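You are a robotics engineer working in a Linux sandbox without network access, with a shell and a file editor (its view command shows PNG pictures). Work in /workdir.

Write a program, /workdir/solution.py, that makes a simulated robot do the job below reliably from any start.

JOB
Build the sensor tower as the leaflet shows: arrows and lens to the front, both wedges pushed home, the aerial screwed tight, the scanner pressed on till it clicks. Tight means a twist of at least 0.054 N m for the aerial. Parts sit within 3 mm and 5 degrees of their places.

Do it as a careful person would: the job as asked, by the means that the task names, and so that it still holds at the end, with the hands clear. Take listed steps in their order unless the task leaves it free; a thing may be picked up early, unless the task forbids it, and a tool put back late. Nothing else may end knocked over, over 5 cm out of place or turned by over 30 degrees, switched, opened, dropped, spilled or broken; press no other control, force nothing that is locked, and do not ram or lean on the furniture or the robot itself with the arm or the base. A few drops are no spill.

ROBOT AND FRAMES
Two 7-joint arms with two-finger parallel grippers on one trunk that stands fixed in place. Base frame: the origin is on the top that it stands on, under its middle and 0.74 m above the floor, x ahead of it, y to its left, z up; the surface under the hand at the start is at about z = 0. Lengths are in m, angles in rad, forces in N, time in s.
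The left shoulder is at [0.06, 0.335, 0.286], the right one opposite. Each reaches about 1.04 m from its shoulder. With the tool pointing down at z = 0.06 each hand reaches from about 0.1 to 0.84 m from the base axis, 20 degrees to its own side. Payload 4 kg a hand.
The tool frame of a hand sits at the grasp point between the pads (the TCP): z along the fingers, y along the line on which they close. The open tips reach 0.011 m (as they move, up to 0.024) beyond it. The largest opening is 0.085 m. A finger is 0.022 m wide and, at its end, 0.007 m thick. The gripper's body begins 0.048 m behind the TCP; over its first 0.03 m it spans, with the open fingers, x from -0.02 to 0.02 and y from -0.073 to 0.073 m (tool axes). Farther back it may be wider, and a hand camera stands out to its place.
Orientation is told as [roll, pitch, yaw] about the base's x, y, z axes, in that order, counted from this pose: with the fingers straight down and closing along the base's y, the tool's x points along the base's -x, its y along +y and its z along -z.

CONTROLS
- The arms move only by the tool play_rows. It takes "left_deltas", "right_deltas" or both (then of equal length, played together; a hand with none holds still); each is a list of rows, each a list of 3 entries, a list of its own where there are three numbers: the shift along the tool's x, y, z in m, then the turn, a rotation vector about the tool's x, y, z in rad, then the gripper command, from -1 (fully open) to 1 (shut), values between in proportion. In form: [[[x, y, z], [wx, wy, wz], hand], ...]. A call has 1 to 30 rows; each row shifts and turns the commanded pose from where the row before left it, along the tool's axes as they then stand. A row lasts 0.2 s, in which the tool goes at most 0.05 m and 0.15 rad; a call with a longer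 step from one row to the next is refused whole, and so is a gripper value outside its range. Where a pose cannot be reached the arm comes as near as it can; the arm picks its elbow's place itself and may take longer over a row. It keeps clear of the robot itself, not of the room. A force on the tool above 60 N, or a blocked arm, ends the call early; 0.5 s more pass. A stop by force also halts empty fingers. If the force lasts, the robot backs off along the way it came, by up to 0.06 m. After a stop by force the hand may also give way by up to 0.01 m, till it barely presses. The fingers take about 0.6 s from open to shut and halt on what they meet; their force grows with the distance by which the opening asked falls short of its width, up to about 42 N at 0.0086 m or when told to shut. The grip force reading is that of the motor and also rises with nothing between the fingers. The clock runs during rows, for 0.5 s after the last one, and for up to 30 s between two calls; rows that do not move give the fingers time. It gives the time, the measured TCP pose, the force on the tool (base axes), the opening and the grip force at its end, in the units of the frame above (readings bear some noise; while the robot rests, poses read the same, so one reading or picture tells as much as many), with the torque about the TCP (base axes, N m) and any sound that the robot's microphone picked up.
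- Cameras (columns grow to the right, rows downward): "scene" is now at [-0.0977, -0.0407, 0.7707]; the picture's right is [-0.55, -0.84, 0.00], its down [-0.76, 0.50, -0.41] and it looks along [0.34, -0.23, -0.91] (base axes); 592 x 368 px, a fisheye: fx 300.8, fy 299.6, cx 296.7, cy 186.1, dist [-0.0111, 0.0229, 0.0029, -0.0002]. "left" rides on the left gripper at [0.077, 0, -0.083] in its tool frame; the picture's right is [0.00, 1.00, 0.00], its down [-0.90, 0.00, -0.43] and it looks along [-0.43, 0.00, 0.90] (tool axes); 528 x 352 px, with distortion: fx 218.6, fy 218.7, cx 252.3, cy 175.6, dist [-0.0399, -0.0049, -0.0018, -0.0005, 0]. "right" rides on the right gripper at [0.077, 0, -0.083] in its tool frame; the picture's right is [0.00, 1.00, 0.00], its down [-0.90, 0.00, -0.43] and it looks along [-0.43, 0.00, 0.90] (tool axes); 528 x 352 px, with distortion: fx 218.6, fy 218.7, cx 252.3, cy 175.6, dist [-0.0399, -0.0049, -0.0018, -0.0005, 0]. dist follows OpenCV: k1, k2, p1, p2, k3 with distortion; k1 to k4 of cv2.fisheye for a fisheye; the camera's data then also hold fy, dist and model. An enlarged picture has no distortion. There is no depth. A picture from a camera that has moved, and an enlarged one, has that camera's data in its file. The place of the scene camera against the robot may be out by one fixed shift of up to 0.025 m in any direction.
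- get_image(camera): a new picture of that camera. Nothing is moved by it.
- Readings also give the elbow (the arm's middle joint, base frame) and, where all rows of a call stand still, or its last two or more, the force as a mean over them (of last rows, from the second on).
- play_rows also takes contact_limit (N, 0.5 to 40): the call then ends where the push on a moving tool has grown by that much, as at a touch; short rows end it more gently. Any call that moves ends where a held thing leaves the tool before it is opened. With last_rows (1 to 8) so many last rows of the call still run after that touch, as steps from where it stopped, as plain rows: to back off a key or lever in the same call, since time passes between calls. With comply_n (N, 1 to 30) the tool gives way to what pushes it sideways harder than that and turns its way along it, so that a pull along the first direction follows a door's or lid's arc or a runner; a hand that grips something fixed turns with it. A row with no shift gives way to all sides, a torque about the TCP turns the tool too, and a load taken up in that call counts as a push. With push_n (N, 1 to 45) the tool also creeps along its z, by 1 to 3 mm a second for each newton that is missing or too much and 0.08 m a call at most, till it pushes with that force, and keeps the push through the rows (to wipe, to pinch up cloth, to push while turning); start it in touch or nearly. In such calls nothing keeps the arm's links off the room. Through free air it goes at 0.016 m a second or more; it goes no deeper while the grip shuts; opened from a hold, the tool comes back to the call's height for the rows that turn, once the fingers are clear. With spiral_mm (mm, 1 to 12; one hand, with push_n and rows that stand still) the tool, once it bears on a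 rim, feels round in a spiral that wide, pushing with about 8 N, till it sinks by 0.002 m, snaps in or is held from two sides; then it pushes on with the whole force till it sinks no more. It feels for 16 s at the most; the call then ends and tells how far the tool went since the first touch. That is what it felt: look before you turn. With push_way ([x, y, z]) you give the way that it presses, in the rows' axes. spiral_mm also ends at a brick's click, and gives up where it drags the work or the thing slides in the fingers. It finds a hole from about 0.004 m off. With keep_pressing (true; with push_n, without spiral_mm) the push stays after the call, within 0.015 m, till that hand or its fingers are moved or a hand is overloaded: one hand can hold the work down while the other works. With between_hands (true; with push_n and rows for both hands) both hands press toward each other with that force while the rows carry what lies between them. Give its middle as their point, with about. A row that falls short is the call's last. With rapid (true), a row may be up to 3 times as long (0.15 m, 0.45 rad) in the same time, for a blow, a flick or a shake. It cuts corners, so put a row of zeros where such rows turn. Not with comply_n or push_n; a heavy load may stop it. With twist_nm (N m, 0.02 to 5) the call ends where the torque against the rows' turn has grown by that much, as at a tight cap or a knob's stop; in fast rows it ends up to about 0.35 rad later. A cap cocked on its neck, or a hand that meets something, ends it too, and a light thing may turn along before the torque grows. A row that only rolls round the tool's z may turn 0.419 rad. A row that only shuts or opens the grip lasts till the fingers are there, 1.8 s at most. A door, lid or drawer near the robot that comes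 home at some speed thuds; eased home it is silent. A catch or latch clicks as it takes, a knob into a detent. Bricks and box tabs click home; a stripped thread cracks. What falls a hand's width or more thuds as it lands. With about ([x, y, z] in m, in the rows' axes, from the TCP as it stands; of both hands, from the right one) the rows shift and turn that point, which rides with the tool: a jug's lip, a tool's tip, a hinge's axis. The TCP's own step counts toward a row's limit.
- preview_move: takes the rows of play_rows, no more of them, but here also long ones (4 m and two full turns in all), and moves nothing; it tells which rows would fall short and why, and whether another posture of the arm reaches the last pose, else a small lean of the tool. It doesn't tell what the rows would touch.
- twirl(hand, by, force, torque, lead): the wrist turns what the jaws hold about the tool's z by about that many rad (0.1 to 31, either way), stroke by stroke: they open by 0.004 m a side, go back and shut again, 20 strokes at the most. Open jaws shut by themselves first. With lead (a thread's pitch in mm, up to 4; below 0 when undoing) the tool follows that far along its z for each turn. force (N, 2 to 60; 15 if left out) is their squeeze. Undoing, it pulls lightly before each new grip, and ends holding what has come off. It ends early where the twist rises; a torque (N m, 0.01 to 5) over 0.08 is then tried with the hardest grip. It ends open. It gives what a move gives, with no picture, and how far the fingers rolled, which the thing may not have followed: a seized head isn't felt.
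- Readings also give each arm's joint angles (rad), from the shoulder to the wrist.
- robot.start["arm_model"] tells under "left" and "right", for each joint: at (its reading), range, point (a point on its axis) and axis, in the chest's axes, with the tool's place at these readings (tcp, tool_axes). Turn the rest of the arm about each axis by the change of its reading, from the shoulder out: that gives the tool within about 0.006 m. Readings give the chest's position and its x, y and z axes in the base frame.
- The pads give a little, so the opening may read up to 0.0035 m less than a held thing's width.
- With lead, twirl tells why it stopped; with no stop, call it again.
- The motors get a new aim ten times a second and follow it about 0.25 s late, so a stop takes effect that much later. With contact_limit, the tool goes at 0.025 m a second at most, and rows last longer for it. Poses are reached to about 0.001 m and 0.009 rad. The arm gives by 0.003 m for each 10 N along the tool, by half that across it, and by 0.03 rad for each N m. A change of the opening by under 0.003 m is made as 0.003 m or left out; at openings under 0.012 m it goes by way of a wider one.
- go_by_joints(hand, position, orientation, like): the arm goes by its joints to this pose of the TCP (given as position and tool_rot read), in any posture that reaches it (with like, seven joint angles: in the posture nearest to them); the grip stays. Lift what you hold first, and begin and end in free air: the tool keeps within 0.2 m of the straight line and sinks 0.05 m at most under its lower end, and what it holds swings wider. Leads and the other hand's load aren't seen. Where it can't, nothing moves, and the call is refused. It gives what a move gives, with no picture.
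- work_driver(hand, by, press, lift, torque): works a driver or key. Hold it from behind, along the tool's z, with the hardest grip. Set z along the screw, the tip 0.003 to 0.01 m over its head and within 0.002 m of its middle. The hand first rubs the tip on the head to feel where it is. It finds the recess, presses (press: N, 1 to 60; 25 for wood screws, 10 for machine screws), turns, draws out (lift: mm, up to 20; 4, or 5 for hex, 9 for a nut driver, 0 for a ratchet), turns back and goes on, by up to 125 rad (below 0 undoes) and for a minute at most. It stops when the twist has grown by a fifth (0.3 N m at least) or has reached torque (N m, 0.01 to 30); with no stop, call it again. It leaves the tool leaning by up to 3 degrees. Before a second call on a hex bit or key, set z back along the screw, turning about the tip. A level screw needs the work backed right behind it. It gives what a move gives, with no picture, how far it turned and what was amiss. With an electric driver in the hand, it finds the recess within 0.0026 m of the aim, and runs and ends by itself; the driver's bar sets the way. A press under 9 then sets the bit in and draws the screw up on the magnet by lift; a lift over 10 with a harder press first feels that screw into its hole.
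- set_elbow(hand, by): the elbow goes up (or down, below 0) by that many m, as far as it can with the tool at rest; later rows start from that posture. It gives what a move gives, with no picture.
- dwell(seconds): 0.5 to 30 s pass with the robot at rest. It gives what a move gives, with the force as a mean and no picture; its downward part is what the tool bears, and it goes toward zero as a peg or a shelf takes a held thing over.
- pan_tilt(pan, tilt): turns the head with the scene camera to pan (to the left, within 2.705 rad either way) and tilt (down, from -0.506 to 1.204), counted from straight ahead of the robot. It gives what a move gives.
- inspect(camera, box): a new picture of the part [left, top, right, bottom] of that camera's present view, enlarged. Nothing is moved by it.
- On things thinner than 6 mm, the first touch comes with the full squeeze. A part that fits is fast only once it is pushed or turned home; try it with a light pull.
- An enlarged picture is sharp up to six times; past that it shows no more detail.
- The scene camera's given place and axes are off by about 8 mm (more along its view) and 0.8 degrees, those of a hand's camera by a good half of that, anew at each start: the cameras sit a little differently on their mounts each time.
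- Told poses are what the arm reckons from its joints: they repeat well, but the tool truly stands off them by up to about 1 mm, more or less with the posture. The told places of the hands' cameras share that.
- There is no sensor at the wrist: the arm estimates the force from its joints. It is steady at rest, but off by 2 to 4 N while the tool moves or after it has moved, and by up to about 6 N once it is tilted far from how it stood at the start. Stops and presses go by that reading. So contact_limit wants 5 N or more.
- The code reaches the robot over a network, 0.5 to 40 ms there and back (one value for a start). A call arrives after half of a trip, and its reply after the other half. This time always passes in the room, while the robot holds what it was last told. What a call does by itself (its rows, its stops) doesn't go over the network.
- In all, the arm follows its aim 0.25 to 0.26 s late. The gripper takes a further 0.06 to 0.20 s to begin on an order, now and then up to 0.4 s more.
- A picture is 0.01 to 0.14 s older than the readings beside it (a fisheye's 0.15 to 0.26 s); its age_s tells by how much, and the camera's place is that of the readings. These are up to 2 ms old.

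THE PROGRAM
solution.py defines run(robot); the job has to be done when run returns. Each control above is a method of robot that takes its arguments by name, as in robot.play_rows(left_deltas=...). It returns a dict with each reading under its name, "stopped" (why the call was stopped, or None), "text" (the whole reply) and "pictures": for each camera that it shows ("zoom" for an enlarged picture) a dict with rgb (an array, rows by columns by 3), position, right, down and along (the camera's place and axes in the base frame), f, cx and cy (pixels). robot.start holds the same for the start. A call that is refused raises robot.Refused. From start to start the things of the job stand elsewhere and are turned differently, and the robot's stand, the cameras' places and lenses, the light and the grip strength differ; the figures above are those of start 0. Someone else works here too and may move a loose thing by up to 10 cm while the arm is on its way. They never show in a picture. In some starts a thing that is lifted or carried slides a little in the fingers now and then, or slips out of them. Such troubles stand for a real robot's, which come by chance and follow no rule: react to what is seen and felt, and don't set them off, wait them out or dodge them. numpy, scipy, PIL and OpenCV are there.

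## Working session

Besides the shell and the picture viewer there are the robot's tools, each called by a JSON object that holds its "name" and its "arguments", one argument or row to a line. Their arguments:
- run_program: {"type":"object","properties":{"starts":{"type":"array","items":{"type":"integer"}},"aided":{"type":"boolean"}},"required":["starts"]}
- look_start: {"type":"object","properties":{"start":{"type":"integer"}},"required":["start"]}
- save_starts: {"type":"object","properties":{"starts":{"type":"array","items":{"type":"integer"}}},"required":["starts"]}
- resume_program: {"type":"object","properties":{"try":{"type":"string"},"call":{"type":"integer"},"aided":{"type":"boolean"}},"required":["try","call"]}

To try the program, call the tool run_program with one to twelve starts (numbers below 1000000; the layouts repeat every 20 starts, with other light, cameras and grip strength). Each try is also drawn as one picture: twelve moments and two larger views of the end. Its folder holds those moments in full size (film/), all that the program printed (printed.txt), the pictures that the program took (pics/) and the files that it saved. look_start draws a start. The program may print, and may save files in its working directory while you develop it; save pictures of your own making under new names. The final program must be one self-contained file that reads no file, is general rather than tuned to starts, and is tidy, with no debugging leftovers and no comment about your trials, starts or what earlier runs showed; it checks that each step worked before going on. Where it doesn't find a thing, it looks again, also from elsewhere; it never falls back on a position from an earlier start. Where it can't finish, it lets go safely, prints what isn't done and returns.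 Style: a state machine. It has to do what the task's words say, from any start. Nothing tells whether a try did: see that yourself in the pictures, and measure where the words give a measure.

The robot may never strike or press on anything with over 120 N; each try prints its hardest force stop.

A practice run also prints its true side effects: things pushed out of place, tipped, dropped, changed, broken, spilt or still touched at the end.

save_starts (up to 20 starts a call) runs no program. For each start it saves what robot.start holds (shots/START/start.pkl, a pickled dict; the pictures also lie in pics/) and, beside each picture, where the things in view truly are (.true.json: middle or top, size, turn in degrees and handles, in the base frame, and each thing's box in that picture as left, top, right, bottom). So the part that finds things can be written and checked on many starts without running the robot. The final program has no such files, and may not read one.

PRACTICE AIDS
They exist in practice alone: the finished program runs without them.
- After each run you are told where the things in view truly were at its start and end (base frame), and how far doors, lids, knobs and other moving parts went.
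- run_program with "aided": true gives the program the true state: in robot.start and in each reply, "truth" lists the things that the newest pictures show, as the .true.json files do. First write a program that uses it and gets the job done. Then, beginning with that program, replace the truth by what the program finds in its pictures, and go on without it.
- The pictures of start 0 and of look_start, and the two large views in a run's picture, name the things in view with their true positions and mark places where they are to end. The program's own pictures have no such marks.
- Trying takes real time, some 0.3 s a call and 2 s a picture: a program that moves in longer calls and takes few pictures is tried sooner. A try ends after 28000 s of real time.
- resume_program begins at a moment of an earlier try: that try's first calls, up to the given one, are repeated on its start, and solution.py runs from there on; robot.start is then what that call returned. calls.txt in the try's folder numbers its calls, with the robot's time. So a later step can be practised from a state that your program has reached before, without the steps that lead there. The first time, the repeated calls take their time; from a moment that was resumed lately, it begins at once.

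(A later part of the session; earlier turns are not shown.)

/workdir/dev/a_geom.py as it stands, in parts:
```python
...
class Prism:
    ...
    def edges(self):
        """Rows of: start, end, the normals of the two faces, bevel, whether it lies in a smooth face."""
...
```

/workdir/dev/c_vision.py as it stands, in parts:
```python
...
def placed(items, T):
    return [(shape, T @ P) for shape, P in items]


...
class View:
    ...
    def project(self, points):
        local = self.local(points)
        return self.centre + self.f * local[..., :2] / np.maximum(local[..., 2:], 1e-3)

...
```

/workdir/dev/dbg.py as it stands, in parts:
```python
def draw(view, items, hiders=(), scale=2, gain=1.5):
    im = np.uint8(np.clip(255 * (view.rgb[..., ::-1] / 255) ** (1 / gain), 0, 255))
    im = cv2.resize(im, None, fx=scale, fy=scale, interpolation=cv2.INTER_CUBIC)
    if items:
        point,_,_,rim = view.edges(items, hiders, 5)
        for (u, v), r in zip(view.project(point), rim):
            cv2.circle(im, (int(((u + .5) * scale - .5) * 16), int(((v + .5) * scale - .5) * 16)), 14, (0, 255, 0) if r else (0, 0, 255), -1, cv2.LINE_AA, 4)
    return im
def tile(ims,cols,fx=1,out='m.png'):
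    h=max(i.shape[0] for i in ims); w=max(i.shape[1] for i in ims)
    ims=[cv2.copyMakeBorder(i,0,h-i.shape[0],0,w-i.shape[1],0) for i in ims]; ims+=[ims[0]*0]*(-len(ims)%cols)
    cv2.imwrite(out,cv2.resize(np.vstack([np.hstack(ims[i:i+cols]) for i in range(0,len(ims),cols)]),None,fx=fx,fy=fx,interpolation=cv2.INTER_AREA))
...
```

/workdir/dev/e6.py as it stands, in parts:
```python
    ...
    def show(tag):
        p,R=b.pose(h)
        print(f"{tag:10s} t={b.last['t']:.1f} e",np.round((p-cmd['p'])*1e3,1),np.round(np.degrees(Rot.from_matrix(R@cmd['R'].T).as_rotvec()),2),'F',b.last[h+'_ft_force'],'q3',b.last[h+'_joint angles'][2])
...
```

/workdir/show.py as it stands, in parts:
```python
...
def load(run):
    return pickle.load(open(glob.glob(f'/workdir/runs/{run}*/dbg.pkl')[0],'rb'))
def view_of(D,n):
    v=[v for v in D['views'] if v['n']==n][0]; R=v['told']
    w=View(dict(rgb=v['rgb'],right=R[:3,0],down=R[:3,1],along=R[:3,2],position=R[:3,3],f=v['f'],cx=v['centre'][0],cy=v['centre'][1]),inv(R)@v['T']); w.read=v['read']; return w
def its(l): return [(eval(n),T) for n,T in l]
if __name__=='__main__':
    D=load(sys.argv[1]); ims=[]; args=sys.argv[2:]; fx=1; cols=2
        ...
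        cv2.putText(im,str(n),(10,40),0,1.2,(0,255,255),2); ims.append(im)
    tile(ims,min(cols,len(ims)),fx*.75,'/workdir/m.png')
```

{"name": "run_program", "arguments": {
  "starts": [0,1,2,3]
}}

```text
start 0: the program ran to its end; ended at 375 s after 214 calls; force stops 0; side effects: tw key a is still touched; picture: runs/012_start0/film.png
truly, at the start (base frame, m): tower base middle [0.229, -0.056, 0.011], turned -177.0 degrees; gyro module middle [0.167, -0.197, 0.011], turned 52.0 degrees; tabbed side wall middle [0.375, 0.195, 0.07], turned -90.0 degrees; tabbed side wall middle [0.425, 0.195, 0.07], turned -90.0 degrees; notched front panel middle [0.275, 0.195, 0.047], turned -90.0 degrees; windowed rear panel middle [0.325, 0.195, 0.047], turned -90.0 degrees; camera middle [0.406, -0.02, 0.015], turned -122.0 degrees; roof plate middle [0.405, -0.272, 0.012], turned -88.0 degrees; wedge middle [0.294, -0.314, 0.013], turned -118.0 degrees; wedge middle [0.328, -0.436, 0.013], turned -97.0 degrees; laser scanner middle [0.189, 0.128, 0.024], turned -82.0 degrees; aerial middle [0.4, 0.103, 0.055], turned -90.0 degrees; leaflet middle [0.584, -0.055, 0.133], turned -90.0 degrees; panel holder middle [0.35, 0.18, 0.017], turned -90.0 degrees
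truly, at the end (base frame, m): tower base middle [0.229, -0.054, 0.011], turned -177.0 degrees; gyro module middle [0.229, -0.054, 0.028], turned -177.0 degrees; tabbed side wall middle [0.184, -0.057, 0.063], turned -87.0 degrees; tabbed side wall middle [0.274, -0.052, 0.063], turned -87.0 degrees; notched front panel middle [0.227, -0.01, 0.052], turned -177.0 degrees; windowed rear panel middle [0.232, -0.1, 0.052], turned -177.0 degrees; camera middle [0.226, -0.005, 0.071], turned -177.0 degrees; roof plate middle [0.229, -0.055, 0.099], turned -177.0 degrees; wedge middle [0.304, -0.051, 0.114], turned 3.0 degrees; wedge middle [0.328, -0.436, 0.013], turned -97.0 degrees; laser scanner middle [0.189, 0.128, 0.024], turned -82.0 degrees; aerial middle [0.399, 0.103, 0.055], turned -90.0 degrees; leaflet middle [0.584, -0.055, 0.133], turned -90.0 degrees; panel holder middle [0.349, 0.18, 0.017], turned -90.0 degrees
insert: to do
calls 214 cpu 24

start 1: the program ran to its end; ended at 253 s after 137 calls; force stops 0; side effects: none; picture: runs/012_start1/film.png
truly, at the start (base frame, m): tower base middle [0.251, 0.091, 0.011], turned -102.0 degrees; gyro module middle [0.0, 0.116, 0.011], turned 135.0 degrees; tabbed side wall middle [0.269, 0.354, 0.07], turned -94.0 degrees; tabbed side wall middle [0.319, 0.351, 0.07], turned -94.0 degrees; notched front panel middle [0.169, 0.361, 0.047], turned -94.0 degrees; windowed rear panel middle [0.219, 0.358, 0.047], turned -94.0 degrees; camera middle [0.087, -0.083, 0.015], turned 111.0 degrees; roof plate middle [0.253, -0.118, 0.012], turned -91.0 degrees; wedge middle [0.217, -0.293, 0.013], turned -88.0 degrees; wedge middle [0.346, -0.202, 0.013], turned -80.0 degrees; laser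 scanner middle [0.082, 0.103, 0.024], turned -77.0 degrees; aerial middle [0.287, 0.261, 0.055], turned -94.0 degrees; leaflet middle [0.478, 0.017, 0.133], turned -92.0 degrees; panel holder middle [0.243, 0.341, 0.017], turned -94.0 degrees
truly, at the end (base frame, m): tower base middle [0.251, 0.091, 0.011], turned -102.0 degrees; gyro module middle [0.25, 0.091, 0.028], turned -103.0 degrees; tabbed side wall middle [0.241, 0.047, 0.063], turned 168.0 degrees; tabbed side wall middle [0.26, 0.135, 0.063], turned 168.0 degrees; notched front panel middle [0.169, 0.361, 0.047], turned -94.0 degrees; windowed rear panel middle [0.295, 0.081, 0.052], turned -102.0 degrees; camera middle [0.087, -0.083, 0.015], turned 111.0 degrees; roof plate middle [0.253, -0.118, 0.012], turned -91.0 degrees; wedge middle [0.217, -0.293, 0.013], turned -88.0 degrees; wedge middle [0.346, -0.202, 0.013], turned -80.0 degrees; laser scanner middle [0.082, 0.103, 0.024], turned -77.0 degrees; aerial middle [0.287, 0.261, 0.055], turned -94.0 degrees; panel holder middle [0.243, 0.341, 0.017], turned -94.0 degrees; leaflet middle [0.478, 0.017, 0.133], turned -92.0 degrees
approach: it found no way there; nothing moved
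calls 133 cpu 21

start 2: the program ran to its end; ended at 366 s after 213 calls; force stops 0; side effects: tw key a is still touched; picture: runs/012_start2/film.png
truly, at the start (base frame, m): tower base middle [0.31, -0.067, 0.011], turned -86.0 degrees; gyro module middle [0.097, -0.195, 0.011], turned -145.0 degrees; tabbed side wall middle [0.367, 0.205, 0.07], turned -93.0 degrees; tabbed side wall middle [0.417, 0.202, 0.07], turned -93.0 degrees; notched front panel middle [0.267, 0.209, 0.047], turned -93.0 degrees; windowed rear panel middle [0.317, 0.207, 0.047], turned -93.0 degrees; camera middle [0.179, -0.134, 0.015], turned -66.0 degrees; roof plate middle [0.35, -0.278, 0.012], turned -95.0 degrees; wedge middle [0.219, -0.282, 0.013], turned -124.0 degrees; wedge middle [0.333, -0.449, 0.013], turned -100.0 degrees; laser scanner middle [0.106, 0.017, 0.024], turned -103.0 degrees; aerial middle [0.387, 0.112, 0.055], turned -93.0 degrees; leaflet middle [0.572, -0.132, 0.133], turned -88.0 degrees; panel holder middle [0.341, 0.191, 0.017], turned -93.0 degrees
truly, at the end (base frame, m): tower base middle [0.31, -0.068, 0.011], turned -86.0 degrees; tabbed side wall middle [0.314, -0.113, 0.063], turned -176.0 degrees; tabbed side wall middle [0.308, -0.024, 0.063], turned -176.0 degrees; notched front panel middle [0.266, -0.072, 0.052], turned -86.0 degrees; windowed rear panel middle [0.356, -0.065, 0.052], turned -86.0 degrees; camera middle [0.26, -0.072, 0.071], turned -86.0 degrees; roof plate middle [0.31, -0.068, 0.099], turned -86.0 degrees; wedge middle [0.305, 0.008, 0.116], turned 94.0 degrees; wedge middle [0.333, -0.449, 0.013], turned -100.0 degrees; laser scanner middle [0.106, 0.017, 0.024], turned -103.0 degrees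; aerial middle [0.387, 0.112, 0.055], turned -92.0 degrees; panel holder middle [0.341, 0.191, 0.017], turned -92.0 degrees; leaflet middle [0.572, -0.132, 0.133], turned -88.0 degrees
insert: to do
calls 213 cpu 24

start 3: the program ran to its end; ended at 399 s after 224 calls; force stops 0; side effects: tw key a is still touched; picture: runs/012_start3/film.png
truly, at the start (base frame, m): tower base middle [0.276, 0.034, 0.011], turned -94.0 degrees; gyro module middle [0.081, 0.046, 0.011], turned 120.0 degrees; tabbed side wall middle [0.379, 0.325, 0.07], turned -87.0 degrees; tabbed side wall middle [0.429, 0.327, 0.07], turned -87.0 degrees; notched front panel middle [0.28, 0.32, 0.047], turned -87.0 degrees; windowed rear panel middle [0.33, 0.322, 0.047], turned -87.0 degrees; camera middle [0.079, -0.098, 0.015], turned 135.0 degrees; roof plate middle [0.371, -0.173, 0.012], turned -99.0 degrees; wedge middle [0.322, -0.317, 0.013], turned -118.0 degrees; wedge middle [0.261, -0.246, 0.013], turned -95.0 degrees; laser scanner middle [0.191, 0.2, 0.024], turned -101.0 degrees; aerial middle [0.409, 0.234, 0.055], turned -87.0 degrees; leaflet middle [0.572, -0.026, 0.133], turned -92.0 degrees; panel holder middle [0.355, 0.309, 0.017], turned -87.0 degrees
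truly, at the end (base frame, m): tower base middle [0.275, 0.034, 0.011], turned -94.0 degrees; tabbed side wall middle [0.271, -0.011, 0.063], turned 175.0 degrees; tabbed side wall middle [0.278, 0.079, 0.063], turned 175.0 degrees; notched front panel middle [0.23, 0.038, 0.052], turned -95.0 degrees; windowed rear panel middle [0.32, 0.031, 0.052], turned -94.0 degrees; camera middle [0.224, 0.039, 0.071], turned -95.0 degrees; roof plate middle [0.274, 0.034, 0.099], turned -94.0 degrees; wedge middle [0.28, 0.108, 0.113], turned 86.0 degrees; wedge middle [0.261, -0.246, 0.013], turned -95.0 degrees; laser scanner middle [0.191, 0.2, 0.024], turned -101.0 degrees; aerial middle [0.409, 0.234, 0.055], turned -87.0 degrees; panel holder middle [0.355, 0.309, 0.017], turned -87.0 degrees; leaflet middle [0.572, -0.026, 0.133], turned -92.0 degrees
insert: to do
calls 224 cpu 25
```

```bash
cd /workdir; grep -v "^      " runs/012_start0/notes.txt | sed -n '30,400p' | grep -v "^== \(carry\|choose\|release\|grasp\)" | cut -c1-200
```

```text
   round [(1.53), (1.55)] [0.86 0.18]
   loose 1.53 [-0.4   0.94 -0.71  0.06 -0.    0.05] [ 166.5 -197.    -0.7    0.1   -0.    51.9]
   loose 1.58 [ 0.02  0.43  0.14  0.08 -0.02  0.03] [ 166.2 -196.7   -0.6    0.1   -0.    52. ]
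== lower gyro module call 47 t=107.1
   slides 0.9 [ 0.17  0.73  2.09 -0.12 -1.73 -0.02] [(0.4), (0.9), (0.9), (0.9), (0.83), (0.9), (0.9), (0.9), (0.9), (0.54), (0.9), (0.9), (0.9), (0.58), (0.43), (0.61), (0.53), (0.42), (0.41), (0.52)
   held 0.9 [ 0.17  0.73  2.09 -0.12 -1.72 -0.03]
   tower 1.71 [-0.44  0.18  1.1  -0.12  0.01 -0.08]
== insert gyro module call 51 t=109.8
   held 0.93 [-0.22  0.02 -0.09 -0.03  0.08 -0.2 ]
   tower 1.66 [-0.17  0.03  0.07  0.02 -0.01 -0.01]
   advanced -0.7 [ 0.01 -0.46 -0.66 -0.07  0.16  0.13]
   built 1.59 1.0 0.3 [-0.23 -1.07  1.29 -1.01  0.72 -0.14]
== approach left wall call 58 t=118.8
   holder 1.52 [ 0.03 -0.56  0.46 -0.16  0.12 -0.21]
   loose 1.96 [ 0.2   0.3  -0.06 -0.02  0.06 -0.  ] [425.  194.5  11.9  -0.    0.1 -90.4]
   loose 1.96 [ 0.2   0.13 -0.22 -0.02  0.02  0.09] [425.2 194.3  11.7  -0.    0.1 -90.4]
== lower left wall call 69 t=137.6
   held 0.9 [ 0.38  0.26  0.11  0.1  -0.07 -0.14]
   tower 1.82 [ 0.29 -0.17 -0.43  0.09 -0.03  0.02]
== insert left wall call 73 t=140.3
   slides 0.87 [ 0.05  0.15  0.06  0.14 -0.01 -0.12] [(0.75), (0.83), (0.87), (0.84), (0.71), (0.73), (0.85), (0.87), (0.8), (0.63), (0.73), (0.8), (0.81), (0.76), (0.73), (0.7), (0.77), (0.82), (0.74
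   held 0.87 [ 0.05  0.15  0.06  0.14 -0.01 -0.12]
   tower 1.65 [-0.34  0.07  0.24 -0.    0.02  0.01]
   advanced -0.5 [ 0.4   0.08 -0.53 -0.11 -0.06 -0.05]
   built 1.84 0.93 1.0 [-0.39  0.3   0.57  0.14  0.34 -0.13]
== approach right wall call 80 t=150.3
   holder 1.73 [ 0.44 -0.06  0.35  0.04 -0.09  0.01]
   loose 1.95 [-0.34 -0.06 -0.1   0.02  0.01 -0.04] [374.6 195.   11.9   0.    0.  -90.5]
   loose 1.97 [-0.09 -0.02 -0.13  0.01  0.04  0.07] [374.6 195.1  11.8   0.    0.1 -90.4]
== lower right wall call 91 t=177.8
   held 0.92 [ 0.01  0.57 -0.29 -0.06  0.13  0.19]
   tower 1.81 [-0.01  0.5   0.38  0.18  0.04 -0.04]
== insert right wall call 95 t=184.0
   held 0.93 [ 0.16 -0.25 -0.07  0.05 -0.43  0.06]
   tower 1.55 [ 0.   -0.3   0.09 -0.1   0.02  0.  ]
   advanced -0.2 [-0.25  0.3  -0.23  0.09  0.36 -0.08]
   built 1.81 0.97 1.0 [ 0.31  0.31  0.    0.24 -0.14 -0.03]
== approach rear panel call 102 t=193.8
   holder 1.81 [ 0.13  0.09  0.76  0.15 -0.15 -0.  ]
   loose 2.0 [-0.18 -0.25  0.08  0.    0.01  0.  ] [324.5 195.1  12.1   0.    0.  -90.4]
   loose 2.0 [-0.13 -0.06  0.13  0.    0.01 -0.04] [324.5 195.2  12.2   0.    0.  -90.5]
== lower rear panel call 113 t=211.7
   held 0.94 [-0.46  0.34 -0.16  0.    0.01 -0.07]
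   tower 1.79 [ 0.19 -0.07  0.05 -0.   -0.15  0.02]
   mates 0.84 [ 0.02 -0.09  0.1  -0.08  0.04 -0.05]
== insert rear panel call 117 t=215.1
   held 0.9 [ 0.28 -0.2  -0.14 -0.   -0.03  0.16]
   tower 1.8 [-0.24 -0.39 -0.22 -0.01  0.08 -0.08]
   mates 0.9 [ 0.03 -0.    0.12 -0.09  0.03 -0.02]
   advanced 0.4 [0.24 0.32 0.38 0.15 0.06 0.14]
   built 1.81 0.98 1.0 [ 0.09  0.06 -0.34 -0.1   0.25  0.14]
== approach front panel call 125 t=229.8
   holder 1.79 [-0.23 -0.12  0.23  0.2  -0.12 -0.01]
   loose 1.99 [-0.05 -0.33 -0.02  0.01  0.   -0.02] [274.3 195.6  12.    0.    0.  -90.5]
   loose 1.9 [-0.27 -0.06  0.18  0.   -0.02  0.02] [274.3 195.9  12.2   0.   -0.  -90.4]
== lower front panel call 136 t=248.5
   held 0.93 [-0.38 -0.01 -0.18 -0.01  0.87 -0.05]
   tower 1.78 [ 0.06  0.3   0.16  0.1   0.   -0.01]
   mates 0.84 [-0.02 -0.09 -0.04  0.04  0.02  0.02]
== insert front panel call 140 t=252.1
   held 0.91 [ 0.47 -0.   -0.37 -0.02 -0.79  0.02]
   tower 1.74 [ 0.2  -0.04  0.17 -0.11 -0.03  0.02]
   mates 0.81 [ 0.03 -0.09  0.05 -0.02  0.    0.04]
   advanced -0.3 [-0.15  0.38 -0.28  0.22  0.06 -0.1 ]
   built 1.81 0.98 1.0 [-0.19  0.39 -0.7   0.25  0.39 -0.1 ]
== approach camera call 148 t=266.8
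   round [(1.72), (0.82), (0.73), (0.91)] [0.15 0.   0.   0.   0.  ]
   loose 1.72 [-0.25 -0.17  0.32 -0.05  0.04 -0.39] [ 406.   -19.5    0.3   -0.1    0.  -121.7]
   loose 1.61 [-0.23  0.19  0.31 -0.03  0.04  0.3 ] [ 406.3  -19.5    0.6   -0.1    0.1 -121.4]
== lower camera call 160 t=285.1
   slides 0.78 [ 0.06 -0.01 -0.1  -0.12 -0.55 -0.11] [(0.78), (0.78), (0.78), (0.78), (0.58), (0.78), (0.78), (0.78), (0.58), (0.41), (0.78), (0.78), (0.59), (0.54), (0.53), (0.67), (0.53), (0.54), (0
   held 0.78 [ 0.04 -0.01 -0.08 -0.12 -0.55 -0.1 ]
   tower 1.73 [0.05 0.07 0.04 0.02 0.08 0.04]
   mates 0.92 [ 0.31  0.29 -0.08  0.    0.04 -0.26]
== insert camera call 164 t=288.9
   slides 0.81 [ 0.26  0.41 -0.5  -0.1  -0.25 -0.02] [(0.82), (0.82), (0.81), (0.83), (0.54), (0.82), (0.82), (0.82), (0.52), (0.51), (0.81), (0.82), (0.53), (0.52), (0.52), (0.69), (0.57), (0.56), (0
   held 0.83 [-0.97  0.34 -0.5  -0.17  1.78  0.04]
   tower 1.75 [-0.04 -0.32  0.29 -0.01 -0.01 -0.03]
   mates 0.94 [ 0.27  0.13 -0.1   0.    0.04 -0.17]
   advanced 3.7 [ 0.17  0.27  3.66 -0.12  0.13 -0.09]
   slides 0.73 [ 0.94 -0.31  3.09  0.07 -2.59 -0.04] [(0.61), (0.61), (0.73), (0.72), (0.73), (0.59), (0.72), (0.72), (0.72), (0.53), (0.7), (0.72), (0.72), (0.49), (0.48), (0.72), (0.71), (0.56), (0.
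   held 0.73 [ 0.95 -0.32  3.02  0.04 -2.49 -0.05]
   tower 1.73 [-0.14  0.25 -0.2  -0.05 -0.04  0.01]
   mates 0.96 [-0.09  0.12 -0.2  -0.01 -0.13 -0.2 ]
   built 1.71 0.97 0.67 [-0.13  0.95  0.44  0.87  0.81 -0.9 ]
== approach roof call 173 t=301.0
   round [(1.79), (1.58)] [0.56 0.16]
   loose 1.79 [ 0.3  -1.48  0.14  0.01 -0.01  0.  ] [ 404.6 -271.9    0.2    0.1   -0.1  -87.8]
   loose 1.75 [-0.1   0.24  0.33 -0.03  0.02  0.02] [ 404.8 -271.8    0.5    0.    -0.   -87.8]
== lower roof call 185 t=329.6
   held 0.92 [-0.26  0.15  0.43  0.11 -0.09 -0.28]
   tower 1.97 [ 0.37 -0.16 -0.74  0.22  0.29  0.17]
   mates 0.93 [ 0.01 -0.28  0.   -0.01  0.    0.07]
== insert roof call 189 t=331.5
   held 0.9 [ 0.17 -0.19  0.17  0.08 -0.   -0.01]
   tower 1.96 [-0.57  0.31  0.01  0.01 -0.    0.04]
   mates 0.89 [-0.   -0.15  0.01 -0.03  0.    0.06]
   advanced 0.8 [ 0.02 -0.23  0.79 -0.09 -0.05  0.08]
   built 1.72 0.9 0.78 [ 0.1  -0.13 -0.18 -0.33 -0.24 -0.06]
== approach left wedge call 196 t=342.4
   round [(1.98), (1.1)] [0.15 0.   0.  ]
   loose 1.98 [ 0.06 -0.6  -0.26  0.01  0.02  0.75] [ 293.8 -313.4   -0.3    0.     0.  -118.4]
   loose 1.89 [-0.5   0.16  0.1   0.02 -0.02  0.04] [ 294.2 -313.    -0.2    0.    -0.  -118.4]
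== lower left wedge call 207 t=370.0
   slides 0.8 [ 1.32  0.55 -1.43 -0.09  0.07 -0.31] [(0.59), (0.67), (0.8), (0.81), (0.63), (0.58), (0.8), (0.79), (0.52), (0.56), (0.6), (0.62), (0.55), (0.51), (0.56), (0.7), (0.58), (0.6), (0.57), 
   held 0.81 [-1.16  0.41  0.21 -0.06  2.71 -0.  ]
   tower 1.85 [ 0.23  0.47  0.92 -0.07 -0.21 -0.15]
   mates 0.94 [-0.12  0.11 -0.09  0.01  0.01 -0.2 ]
== insert left wedge call 211 t=373.8
   slides 0.96 [-0.57  0.65  0.55  0.03  0.07 -0.09] [(0.86), (0.94), (0.96), (0.96), (0.78), (0.82), (0.97), (0.96), (0.77), (0.72), (0.77), (0.84), (0.61), (0.5), (0.58), (0.76), (0.61), (0.54), (0.
   held 0.97 [-0.62  0.65  0.65  0.03  0.01 -0.1 ]
   tower 1.75 [ 0.4  -0.29 -0.09 -0.06  0.01 -0.04]
   mates 0.96 [ 0.01  0.28  0.   -0.07 -0.01 -0.31]
```

```bash
cd /workdir; for s in 1 2 3; do echo; grep -E "== (approach)|advanced|pressed|built|slides" runs/012_start$s/notes.txt | cut -c1-110; done; tail -5 runs/012_start1/notes.txt; grep -h "error" runs/012_*/notes.txt | sed 's/.*\[//;s/\]//' | python -c "
import sys,numpy as np
a=np.loadtxt(sys.stdin); print(len(a),a.mean(0).round(2),a.std(0).round(2),np.percentile(abs(a),95,axis=0))"
```

```text
== approach gyro module call 37 t=76.2
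   slides 0.93 [-0.95  0.87 -0.85 -0.12  0.87  0.57] [(0.9), (0.92), (0.93), (0.93), (0.52), (0.9), (0.9), (0.
   slides 0.9 [-0.37  0.11 -0.42  0.03  0.56  0.13] [(0.89), (0.89), (0.9), (0.9), (0.51), (0.92), (0.92), (0.
   advanced 0.3 [-0.17  0.02  0.32  0.25  0.11 -0.14]
   built 1.58 0.97 0.55 [ 0.2  -1.07  1.65 -0.79  0.14 -0.14]
== approach left wall call 59 t=125.0
   slides 0.76 [ 0.03  0.29  2.33 -0.    0.16  0.09] [(0.66), (0.56), (0.76), (0.78), (0.68), (0.67), (0.71), 
   slides 0.8 [-0.12 -0.13 -0.09 -0.04  0.17 -0.03] [(0.71), (0.73), (0.8), (0.7), (0.58), (0.72), (0.81), (0.
   advanced -0.6 [-0.39  0.11 -0.57 -0.07  0.1  -0.  ]
   built 1.78 0.91 1.0 [-0.07  0.18  0.01  0.09 -0.12  0.07]
== approach right wall call 82 t=166.6
   slides 0.86 [-0.09  0.17  0.58  0.02  0.03 -0.08] [(0.68), (0.84), (0.86), (0.75), (0.68), (0.71), (0.89), 
   slides 0.75 [ 0.19  0.04 -0.76  0.04  0.02  0.08] [(0.7), (0.69), (0.75), (0.68), (0.66), (0.71), (0.71), (
   advanced -0.2 [ 0.35  0.51 -0.21  0.14  0.16  0.05]
   built 1.73 0.89 1.0 [-0.1   0.02 -0.12 -0.17  0.19  0.19]
== approach rear panel call 104 t=203.4
   slides 0.66 [0.23 0.93 0.81 0.01 0.04 0.19] [(0.84), (0.65), (0.66), (0.79), (0.7), (0.64), (0.61), (0.89),
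   slides 0.88 [ 0.17  0.03  0.18  0.   -0.09  0.01] [(0.71), (0.77), (0.88), (0.86), (0.85), (0.76), (0.91), 
   advanced 0.7 [-0.03  0.64  0.67  0.19  0.28  0.27]
   built 1.79 0.94 1.0 [ 0.37 -0.7  -0.27 -0.74  0.01 -0.  ]
== approach front panel call 129 t=246.8

== approach gyro module call 37 t=73.4
   slides 0.8 [ 0.37 -0.06 -0.9  -0.05  1.9   0.42] [(0.83), (0.84), (0.8), (0.79), (0.79), (0.83), (0.83), (0
   advanced 0.2 [ 0.13  0.24  0.16  0.11 -0.31 -0.06]
   built 1.52 0.99 0.19 [-0.83  0.11  1.62  0.03  0.38  0.46]
== approach left wall call 59 t=116.7
   slides 0.89 [-0.26 -0.28  0.78 -0.06  0.11 -0.06] [(0.77), (0.82), (0.89), (0.81), (0.68), (0.76), (0.91), 
   advanced -0.2 [-0.1  -0.11 -0.15  0.11  0.08  0.06]
   built 1.8 0.95 1.0 [-0.84  0.65  0.76  0.38  0.49  0.03]
== approach right wall call 81 t=149.3
   slides 0.89 [ 0.05 -0.42 -0.02  0.02  0.09 -0.15] [(0.73), (0.82), (0.89), (0.81), (0.68), (0.75), (0.89), 
   slides 0.87 [ 0.27 -0.14 -0.03  0.04  0.03 -0.08] [(0.73), (0.79), (0.87), (0.79), (0.7), (0.74), (0.89), (
   advanced -0.6 [ 0.35  0.25 -0.56 -0.06  0.19  0.28]
   built 1.78 0.94 1.0 [-0.4   0.41  0.66  0.18  0.31  0.15]
== approach rear panel call 103 t=184.6
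   advanced 0.3 [ 0.26  0.27  0.29 -0.03  0.09  0.01]
   built 1.81 0.99 1.0 [ 0.6   0.13 -0.01 -0.15 -0.14 -0.01]
== approach front panel call 126 t=220.4
   slides 0.85 [ 0.46 -0.76 -0.22 -0.01 -0.07 -0.23] [(0.83), (0.82), (0.85), (0.91), (0.89), (0.71), (0.82), 
   slides 0.88 [ 1.19  0.12 -2.02  0.04 -1.21  0.07] [(0.83), (0.81), (0.88), (0.9), (0.89), (0.81), (0.89), (
   advanced -0.8 [ 1.27  0.07 -0.85  0.24  0.51 -0.11]
   built 1.79 0.91 1.0 [-0.16 -0.05 -0.05  0.08  0.2  -0.24]
== approach camera call 150 t=267.0
   slides 0.79 [-1.3  -0.44  0.3  -0.1   2.32 -0.36] [(0.48), (0.79), (0.79), (0.79), (0.56), (0.79), (0.79), 
   slides 0.84 [-0.15  0.12 -0.53 -0.12  0.11 -0.01] [(0.84), (0.84), (0.84), (0.84), (0.52), (0.84), (0.84), 
   advanced 0.9 [-0.45  0.3   0.88  0.07 -0.    0.06]
   built 1.75 0.97 0.67 [ 0.3   0.02  0.84  0.43  0.41 -0.61]
== approach roof call 173 t=304.9
   slides 0.83 [-0.4  -0.57 -0.27  0.14 -0.03 -0.05] [(0.69), (0.83), (0.83), (0.83), (0.69), (0.53), (0.84), 
   slides 0.87 [-0.04  0.08 -0.07  0.02 -0.09  0.03] [(0.69), (0.87), (0.87), (0.87), (0.55), (0.67), (0.87), 
   advanced 1.4 [-0.23 -0.45  1.39  0.18 -0.01 -0.16]
   built 1.73 0.9 0.82 [-0.13 -0.08  0.34  0.04 -0.11 -0.11]
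== approach left wedge call 195 t=336.2
   slides 0.84 [ 0.87 -0.22 -1.06 -0.18  0.   -0.49] [(0.75), (0.73), (0.84), (0.9), (0.9), (0.75), (0.86), (0
   slides 0.88 [-0.7   0.15 -0.15  0.06  0.52 -0.17] [(0.8), (0.86), (0.88), (0.87), (0.72), (0.84), (0.88), (

== approach gyro module call 37 t=74.7
   slides 0.9 [ 0.29  0.18 -0.24 -0.07  1.22  0.06] [(0.47), (0.9), (0.9), (0.9), (0.9), (0.9), (0.9), (0.9), 
   slides 0.89 [-0.24 -0.15 -0.75 -0.01  2.16 -0.05] [(0.89), (0.89), (0.89), (0.89), (0.89), (0.89), (0.89), 
   advanced 0.1 [ 0.11  0.57  0.07 -0.08 -0.06 -0.13]
   built 1.64 0.99 0.62 [ 0.   -1.22  0.94 -0.58  0.22  0.05]
== approach left wall call 58 t=122.4
   slides 0.9 [-0.79  0.16 -0.01  0.03  0.36  0.23] [(0.78), (0.87), (0.9), (0.85), (0.69), (0.78), (0.92), (0
   slides 0.86 [ 0.17 -0.05  0.52  0.04 -0.02  0.14] [(0.72), (0.73), (0.86), (0.8), (0.74), (0.69), (0.81), (
   advanced 6.9 [ 0.01  0.42  6.86  0.07  0.12 -0.19]
   slides 0.89 [-0.31  0.2   0.18 -0.07  0.04 -0.01] [(0.73), (0.82), (0.89), (0.92), (0.6), (0.73), (0.86), (
   pressed 4.7 [ 6.7   0.19  4.66 -0.11 -3.83 -0.1 ]
   pressed -8.4 [ 1.9   1.52 -8.38  0.46 -1.94  0.14]
   advanced -8.4 [ 1.9   1.52 -8.38  0.46 -1.94  0.14]
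   built 1.82 0.9 1.0 [-0.65  0.17 -0.44  0.1  -0.04 -0.01]
== approach right wall call 84 t=165.8
   advanced -0.7 [-0.52  0.33 -0.66 -0.21  0.05  0.16]
   built 1.79 0.95 1.0 [-0.89  0.2  -0.29  0.01 -0.1  -0.02]
== approach rear panel call 106 t=200.6
   advanced 0.1 [ 0.45 -0.36  0.06 -0.11 -0.14 -0.25]
   built 1.85 0.98 1.0 [ 0.11  0.05 -0.52 -0.04  0.2  -0.12]
== approach front panel call 128 t=235.5
   slides 0.85 [-0.21  0.97 -0.5   0.04  0.07  0.21] [(0.6), (0.83), (0.85), (0.78), (0.73), (0.57), (0.63), (
   slides 0.89 [ 0.26  0.21  0.25 -0.   -0.36 -0.08] [(0.85), (0.86), (0.89), (0.9), (0.83), (0.64), (0.83), (
   advanced 35.8 [-0.46  0.24 35.85  0.25  0.67  0.37]
   slides 0.87 [ 0.33  0.17 -0.1  -0.01 -0.56  0.13] [(0.74), (0.85), (0.87), (0.88), (0.91), (0.64), (0.83), 
   pressed 34.2 [ 2.44  0.01 34.24 -0.07  0.56 -0.1 ]
   pressed 28.6 [-0.01 -0.29 28.6   0.67 -2.31 -0.35]
   advanced 28.5 [-0.41 -0.44 28.51  0.56 -2.42 -0.36]
   pressed 28.0 [ 0.79  0.1  27.99  0.59 -1.82 -0.25]
   pressed -2.3 [-1.09  0.38 -2.32  0.6   2.76 -0.9 ]
   advanced -2.3 [-1.19  0.38 -2.32  0.6   2.76 -0.9 ]
   built 1.78 0.98 1.0 [-0.35 -0.18 -0.44 -0.24 -0.18 -0.28]
== approach camera call 161 t=287.1
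   slides 0.79 [-1.4   0.26  0.08 -0.02  1.97  0.56] [(0.79), (0.79), (0.79), (0.79), (0.58), (0.79), (0.79), 
   slides 0.86 [ 0.18 -0.01 -0.64 -0.09 -0.28  0.27] [(0.85), (0.86), (0.86), (0.86), (0.57), (0.86), (0.86), 
   advanced 1.3 [-0.28 -0.33  1.27  0.06 -0.06  0.08]
   built 1.82 0.97 0.9 [-0.26  0.19 -0.08  0.74 -0.12 -0.04]
== approach roof call 183 t=328.6
   advanced 0.8 [ 0.29  0.44  0.77 -0.04 -0.2  -0.07]
   built 1.71 0.88 0.79 [ 0.02 -0.02  0.23 -0.13 -0.19  0.02]
== approach left wedge call 205 t=359.6
   slides 0.97 [ 1.22  1.36 -0.45  0.13 -0.21  0.22] [(0.68), (0.66), (0.97), (0.9), (0.95), (0.69), (0.98), (
   slides 0.97 [-2.08  0.42  1.6   0.13  2.77 -0.11] [(0.84), (0.79), (0.97), (0.97), (0.97), (0.78), (0.98), 
      #130 t=248.0 play_rows right 1  p=[294.3  80.9 155.6] F=[0.5, -1.3, -0.9] gap=0.0284 gf=0.1   
      error [-0.29 -0.42 -1.04 -0.02 -0.23  0.02]
      #131 t=250.3 go_by_joints right   p=[264.4 248.7 152.6] F=[1.0, -0.5, -1.7] gap=0.0284 gf=0.1   
      #132 t=252.0 go_by_joints right   p=[225.2 313.1 144.8] F=[0.4, -0.1, -0.3] gap=0.0284 gf=0.1   
      #133 t=253.1 go_by_joints right   p=[199.4 338.8 139.1] F=[2.3, -1.6, 0.0] gap=0.0284 gf=0.1   
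330 [-0.01 -0.01 -0.36 -0.01 -0.01  0.  ] [0.41 0.3  0.93 0.14 0.14 0.15] [0.6755 0.6    2.815  0.27   0.2755 0.27  ]
```

```bash
cd /workdir; awk '/== lower left wall/,/== choose left wall/' runs/012_start3/notes.txt | cut -c1-330 | grep -v slides;  awk '/== lower front panel/,/== choose front/' runs/012_start3/notes.txt | cut -c1-330 | grep -v slides
```

```text
== lower left wall call 69 t=142.0
      #70 view left f=275
   held 0.92 [-0.84  0.27  5.12  0.03 -3.04  0.16]
      #71 view left f=416
   tower 1.84 [ 0.34 -0.17 -0.01  0.02 -0.01  0.05]
      #72 t=143.6 play_rows left 4  p=[277.8  79.2 179.7] F=[0.2, 0.6, -1.8] gap=0.0129 gf=38.6   
      error [ 0.14  0.44  0.25 -0.01  0.02  0.09]
      #73 t=145.7 play_rows left 8 {'contact_limit': 7} p=[277.5  78.8 144.5] F=[1.3, 1.2, -0.4] gap=0.0129 gf=38.8   
      error [ 0.41  0.02  0.38  0.05 -0.09  0.09]
== insert left wall call 73 t=145.7
      #74 view left f=288
   held 0.86 [ 0.17 -0.05  0.52  0.04 -0.02  0.14]
      #75 view left f=381
   tower 1.8 [-0.04 -0.17  0.4  -0.   -0.04 -0.03]
      #76 t=146.7 play_rows left 1  p=[277.8  79.  145.7] F=[0.5, 0.6, -0.3] gap=0.0129 gf=38.7   
      error [ 0.2   0.05  0.05  0.06 -0.12  0.19]
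      #77 t=149.6 play_rows left 18 {'contact_limit': 10} p=[277.7  78.7 135.6] F=[0.6, 1.6, 1.1] gap=0.0129 gf=38.6 ['stopped in row 12 (left hand): the force on the tool changed by as much as was asked; the commanded pose now l']  
   advanced 6.9 [ 0.01  0.42  6.86  0.07  0.12 -0.19]
      #78 view left f=289
   held 0.92 [-1.51  0.2   2.33 -0.06  3.94 -0.08]
      #79 view left f=366
   tower 1.78 [-0.05 -0.27 -0.05  0.01 -0.02 -0.01]
      #80 t=151.0 play_rows left 3 {'push_n': 10, 'push_way': [-0.05347542134391688, -0.0006174010326720197, 0.9985689751479639]} p=[277.9  78.4 135.5] F=[-0.3, 2.5, 8.4] gap=0.0129 gf=38.6   
      error [0. 0. 0. 0. 0. 0.]
   pressed 4.7 [ 6.7   0.19  4.66 -0.11 -3.83 -0.1 ]
      #81 t=161.4 play_rows left 5 {'push_n': 10, 'push_way': [-0.053475421343916876, -0.002614536416741259, 0.9985657432094369], 'spiral_mm': 3} p=[278.5  78.3 122.6] F=[2.4, 1.2, 1.0] gap=0.0129 gf=38.0 ['the left tool went since the first touch: [0.0003, -0.0001, -0.0128]', 'stopped in row 5 (left hand): it sank and bears aga
   pressed -8.4 [ 1.9   1.52 -8.38  0.46 -1.94  0.14]
   advanced -8.4 [ 1.9   1.52 -8.38  0.46 -1.94  0.14]
== release left wall call 81 t=161.4
      #82 t=162.3 play_rows left 1  p=[278.5  78.3 122.5] F=[2.7, 1.2, 0.4] gap=0.0201 gf=0.0   
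      error [-0.   0.   0.1  0.   0.   0. ]
      #83 t=165.8 play_rows left 15 {'contact_limit': 12} p=[280.   78.4 193.6] F=[-0.1, 1.7, 0.7] gap=0.0205 gf=0.1   
      error [-0.   -0.31 -1.02  0.    0.    0.  ]
      #84 view left f=369
   built 1.82 0.9 1.0 [-0.65  0.17 -0.44  0.1  -0.04 -0.01]
== choose left wall call 84 t=165.8
== lower front panel call 140 t=258.8
      #141 view right f=242
   held 0.88 [0.97 1.   0.24 0.06 2.51 0.13]
      #142 view right f=427
   tower 1.76 [ 1.3   1.18  0.25 -0.   -0.14 -0.43]
   mates 0.89 [-0.04  0.05  0.04  0.11 -0.03  0.02]
      #143 t=260.4 play_rows right 4  p=[230.3  33.6 190.3] F=[-1.0, 0.2, -0.3] gap=0.0129 gf=38.3   
      error [-0.49  0.05 -0.33 -0.11 -0.15 -0.01]
      #144 t=262.9 play_rows right 10 {'contact_limit': 7} p=[230.2  33.9 143.2] F=[-0.6, 0.0, 0.6] gap=0.0129 gf=39.0   
      error [-0.2  -0.07 -0.37 -0.11 -0.04 -0.  ]
== insert front panel call 144 t=262.9
      #145 view right f=235
   held 0.9 [-0.42  0.21  0.57 -0.01 -0.15 -0.11]
      #146 view right f=284
   tower 1.71 [-0.35  0.33  0.05 -0.07  0.04 -0.02]
   mates 0.87 [-0.01  0.1   0.04  0.04 -0.01  0.01]
      #147 t=263.9 play_rows right 1  p=[231.   34.7 144.2] F=[-0.9, -0.2, 0.8] gap=0.0129 gf=38.3   
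      error [ 0.    0.18 -0.73 -0.25 -0.3  -0.13]
      #148 t=269.8 play_rows right 30 {'contact_limit': 10} p=[230.7  34.5 104.3] F=[0.1, -1.8, 2.3] gap=0.0129 gf=39.2 ['stopped in row 27 (right hand): the force on the tool changed by as much as was asked; the commanded pose now ']  
   advanced 35.8 [-0.46  0.24 35.85  0.25  0.67  0.37]
      #149 view right f=237
   held 0.91 [-1.93  0.22  0.99  0.01 -0.56  0.14]
      #150 view right f=226
   tower 1.72 [-0.62  0.03  0.44  0.06 -0.29 -0.14]
   mates 0.79 [ 0.17  0.26  0.08  0.07 -0.11  0.08]
      #151 t=271.1 play_rows right 3 {'push_n': 10, 'push_way': [0.025210739932286598, -0.003772916744607662, 0.9996750390458414]} p=[230.6  34.9 104.1] F=[-1.7, -2.6, 9.1] gap=0.0129 gf=39.2   
      error [0. 0. 0. 0. 0. 0.]
   pressed 34.2 [ 2.44  0.01 34.24 -0.07  0.56 -0.1 ]
      #152 t=274.9 play_rows right 5 {'push_n': 10, 'push_way': [0.024198829111846423, 0.00028040124039312755, 0.9997071261348294], 'spiral_mm': 3} p=[230.   40.   98.3] F=[-0.4, 0.1, 1.7] gap=0.0129 gf=39.0 ['the right tool went since the first touch: [-0.0006, 0.005, -0.0057]', 'stopped in row 5 (right hand): it sank and bears
   pressed 28.6 [-0.01 -0.29 28.6   0.67 -2.31 -0.35]
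      #153 t=276.1 play_rows right 14 {'contact_limit': 10} p=[230.   40.5  98.2] F=[-0.6, 0.1, 3.1] gap=0.0129 gf=38.2 ['stopped in row 3 (right hand): the force on the tool changed by as much as was asked; the commanded pose now l']  
   advanced 28.5 [-0.41 -0.44 28.51  0.56 -2.42 -0.36]
      #154 view right f=241
   held 0.91 [-0.06 -0.1   0.09 -0.04  0.   -0.03]
      #155 view right f=226
   tower 1.52 [-0.85 -0.02  0.11 -0.09 -0.4  -0.03]
   mates 0.77 [ 0.06 -0.07  0.24  0.16 -0.37  0.15]
      #156 t=277.3 play_rows right 3 {'push_n': 10, 'push_way': [0.06470829997882681, -0.010565949572180391, 0.9978482833695149]} p=[230.3  40.8  98.1] F=[-1.2, 0.2, 10.3] gap=0.0129 gf=38.7   
      error [0. 0. 0. 0. 0. 0.]
   pressed 28.0 [ 0.79  0.1  27.99  0.59 -1.82 -0.25]
      #157 t=281.4 play_rows right 5 {'push_n': 10, 'push_way': [0.06570936734254919, -0.010603845836068482, 0.9977824600066522], 'spiral_mm': 3} p=[230.3  37.9  67.9] F=[0.4, -0.1, 0.0] gap=0.0129 gf=38.9 ['the right tool went since the first touch: [0.0, -0.0027, -0.0303]', 'stopped in row 5 (right hand): it sank and bears aga
   pressed -2.3 [-1.09  0.38 -2.32  0.6   2.76 -0.9 ]
      #158 t=282.2 play_rows right 1 {'contact_limit': 10} p=[230.3  38.   67.9] F=[0.1, 0.0, 0.8] gap=0.0129 gf=38.8   
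      error [ 0.11 -0.   -0.68  0.    0.    0.  ]
   advanced -2.3 [-1.19  0.38 -2.32  0.6   2.76 -0.9 ]
== release front panel call 158 t=282.2
      #159 t=283.6 play_rows right 1  p=[230.3  38.   66.7] F=[0.4, -0.3, 0.8] gap=0.0209 gf=0.0   
      error [ 0.12 -0.01  0.52  0.    0.    0.  ]
      #160 t=287.1 play_rows right 15 {'contact_limit': 12} p=[230.1  38.2 137.4] F=[0.0, -1.7, -1.2] gap=0.0209 gf=0.1   
      error [-0.06  0.41 -0.18  0.    0.    0.  ]
      #161 view right f=236
   built 1.78 0.98 1.0 [-0.35 -0.18 -0.44 -0.24 -0.18 -0.28]
== choose front panel call 161 t=287.1
```

```bash
cd /workdir; cat >> show.py <<'E'
def strip(D,n,fits,half=70,scale=3):
    """narrow crops round the held part, raw and with the given fits"""
    v=view_of(D,n); out=[]
    for f in [None]+fits:
        im=draw(v,[],scale=scale,gain=2.0)
        if f:
            p,_,_,rim=v.edges(placed(its(f['items']),f['T']),its(f['hiders']),3)
            for (x,y),r in zip(v.project(p),rim): cv2.circle(im,(int(((x+.5)*scale-.5)*16),int(((y+.5)*scale-.5)*16)),16,(0,255,0) if r else (0,0,255),-1,cv2.LINE_AA,4)
        c=im.shape[1]//2; out.append(im[:,c-half:c+half].copy()); cv2.putText(out[-1],str(n),(5,30),0,.8,(0,255,255),2)
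    return out
E
python - <<'E'
exec(open('/workdir/show.py').read().replace("__name__=='__main__'","0"))
D=load('012_start3'); ims=[]
for n in (70,74,78,141,145):
    F=[f for f in D['fits'] if f['n']==n]
    ims+=strip(D,n,[dict(F[0],T=F[0]['start'])],80)
tile(ims,10,1,'/workdir/m.png')
E
```

```text
(no output)
```

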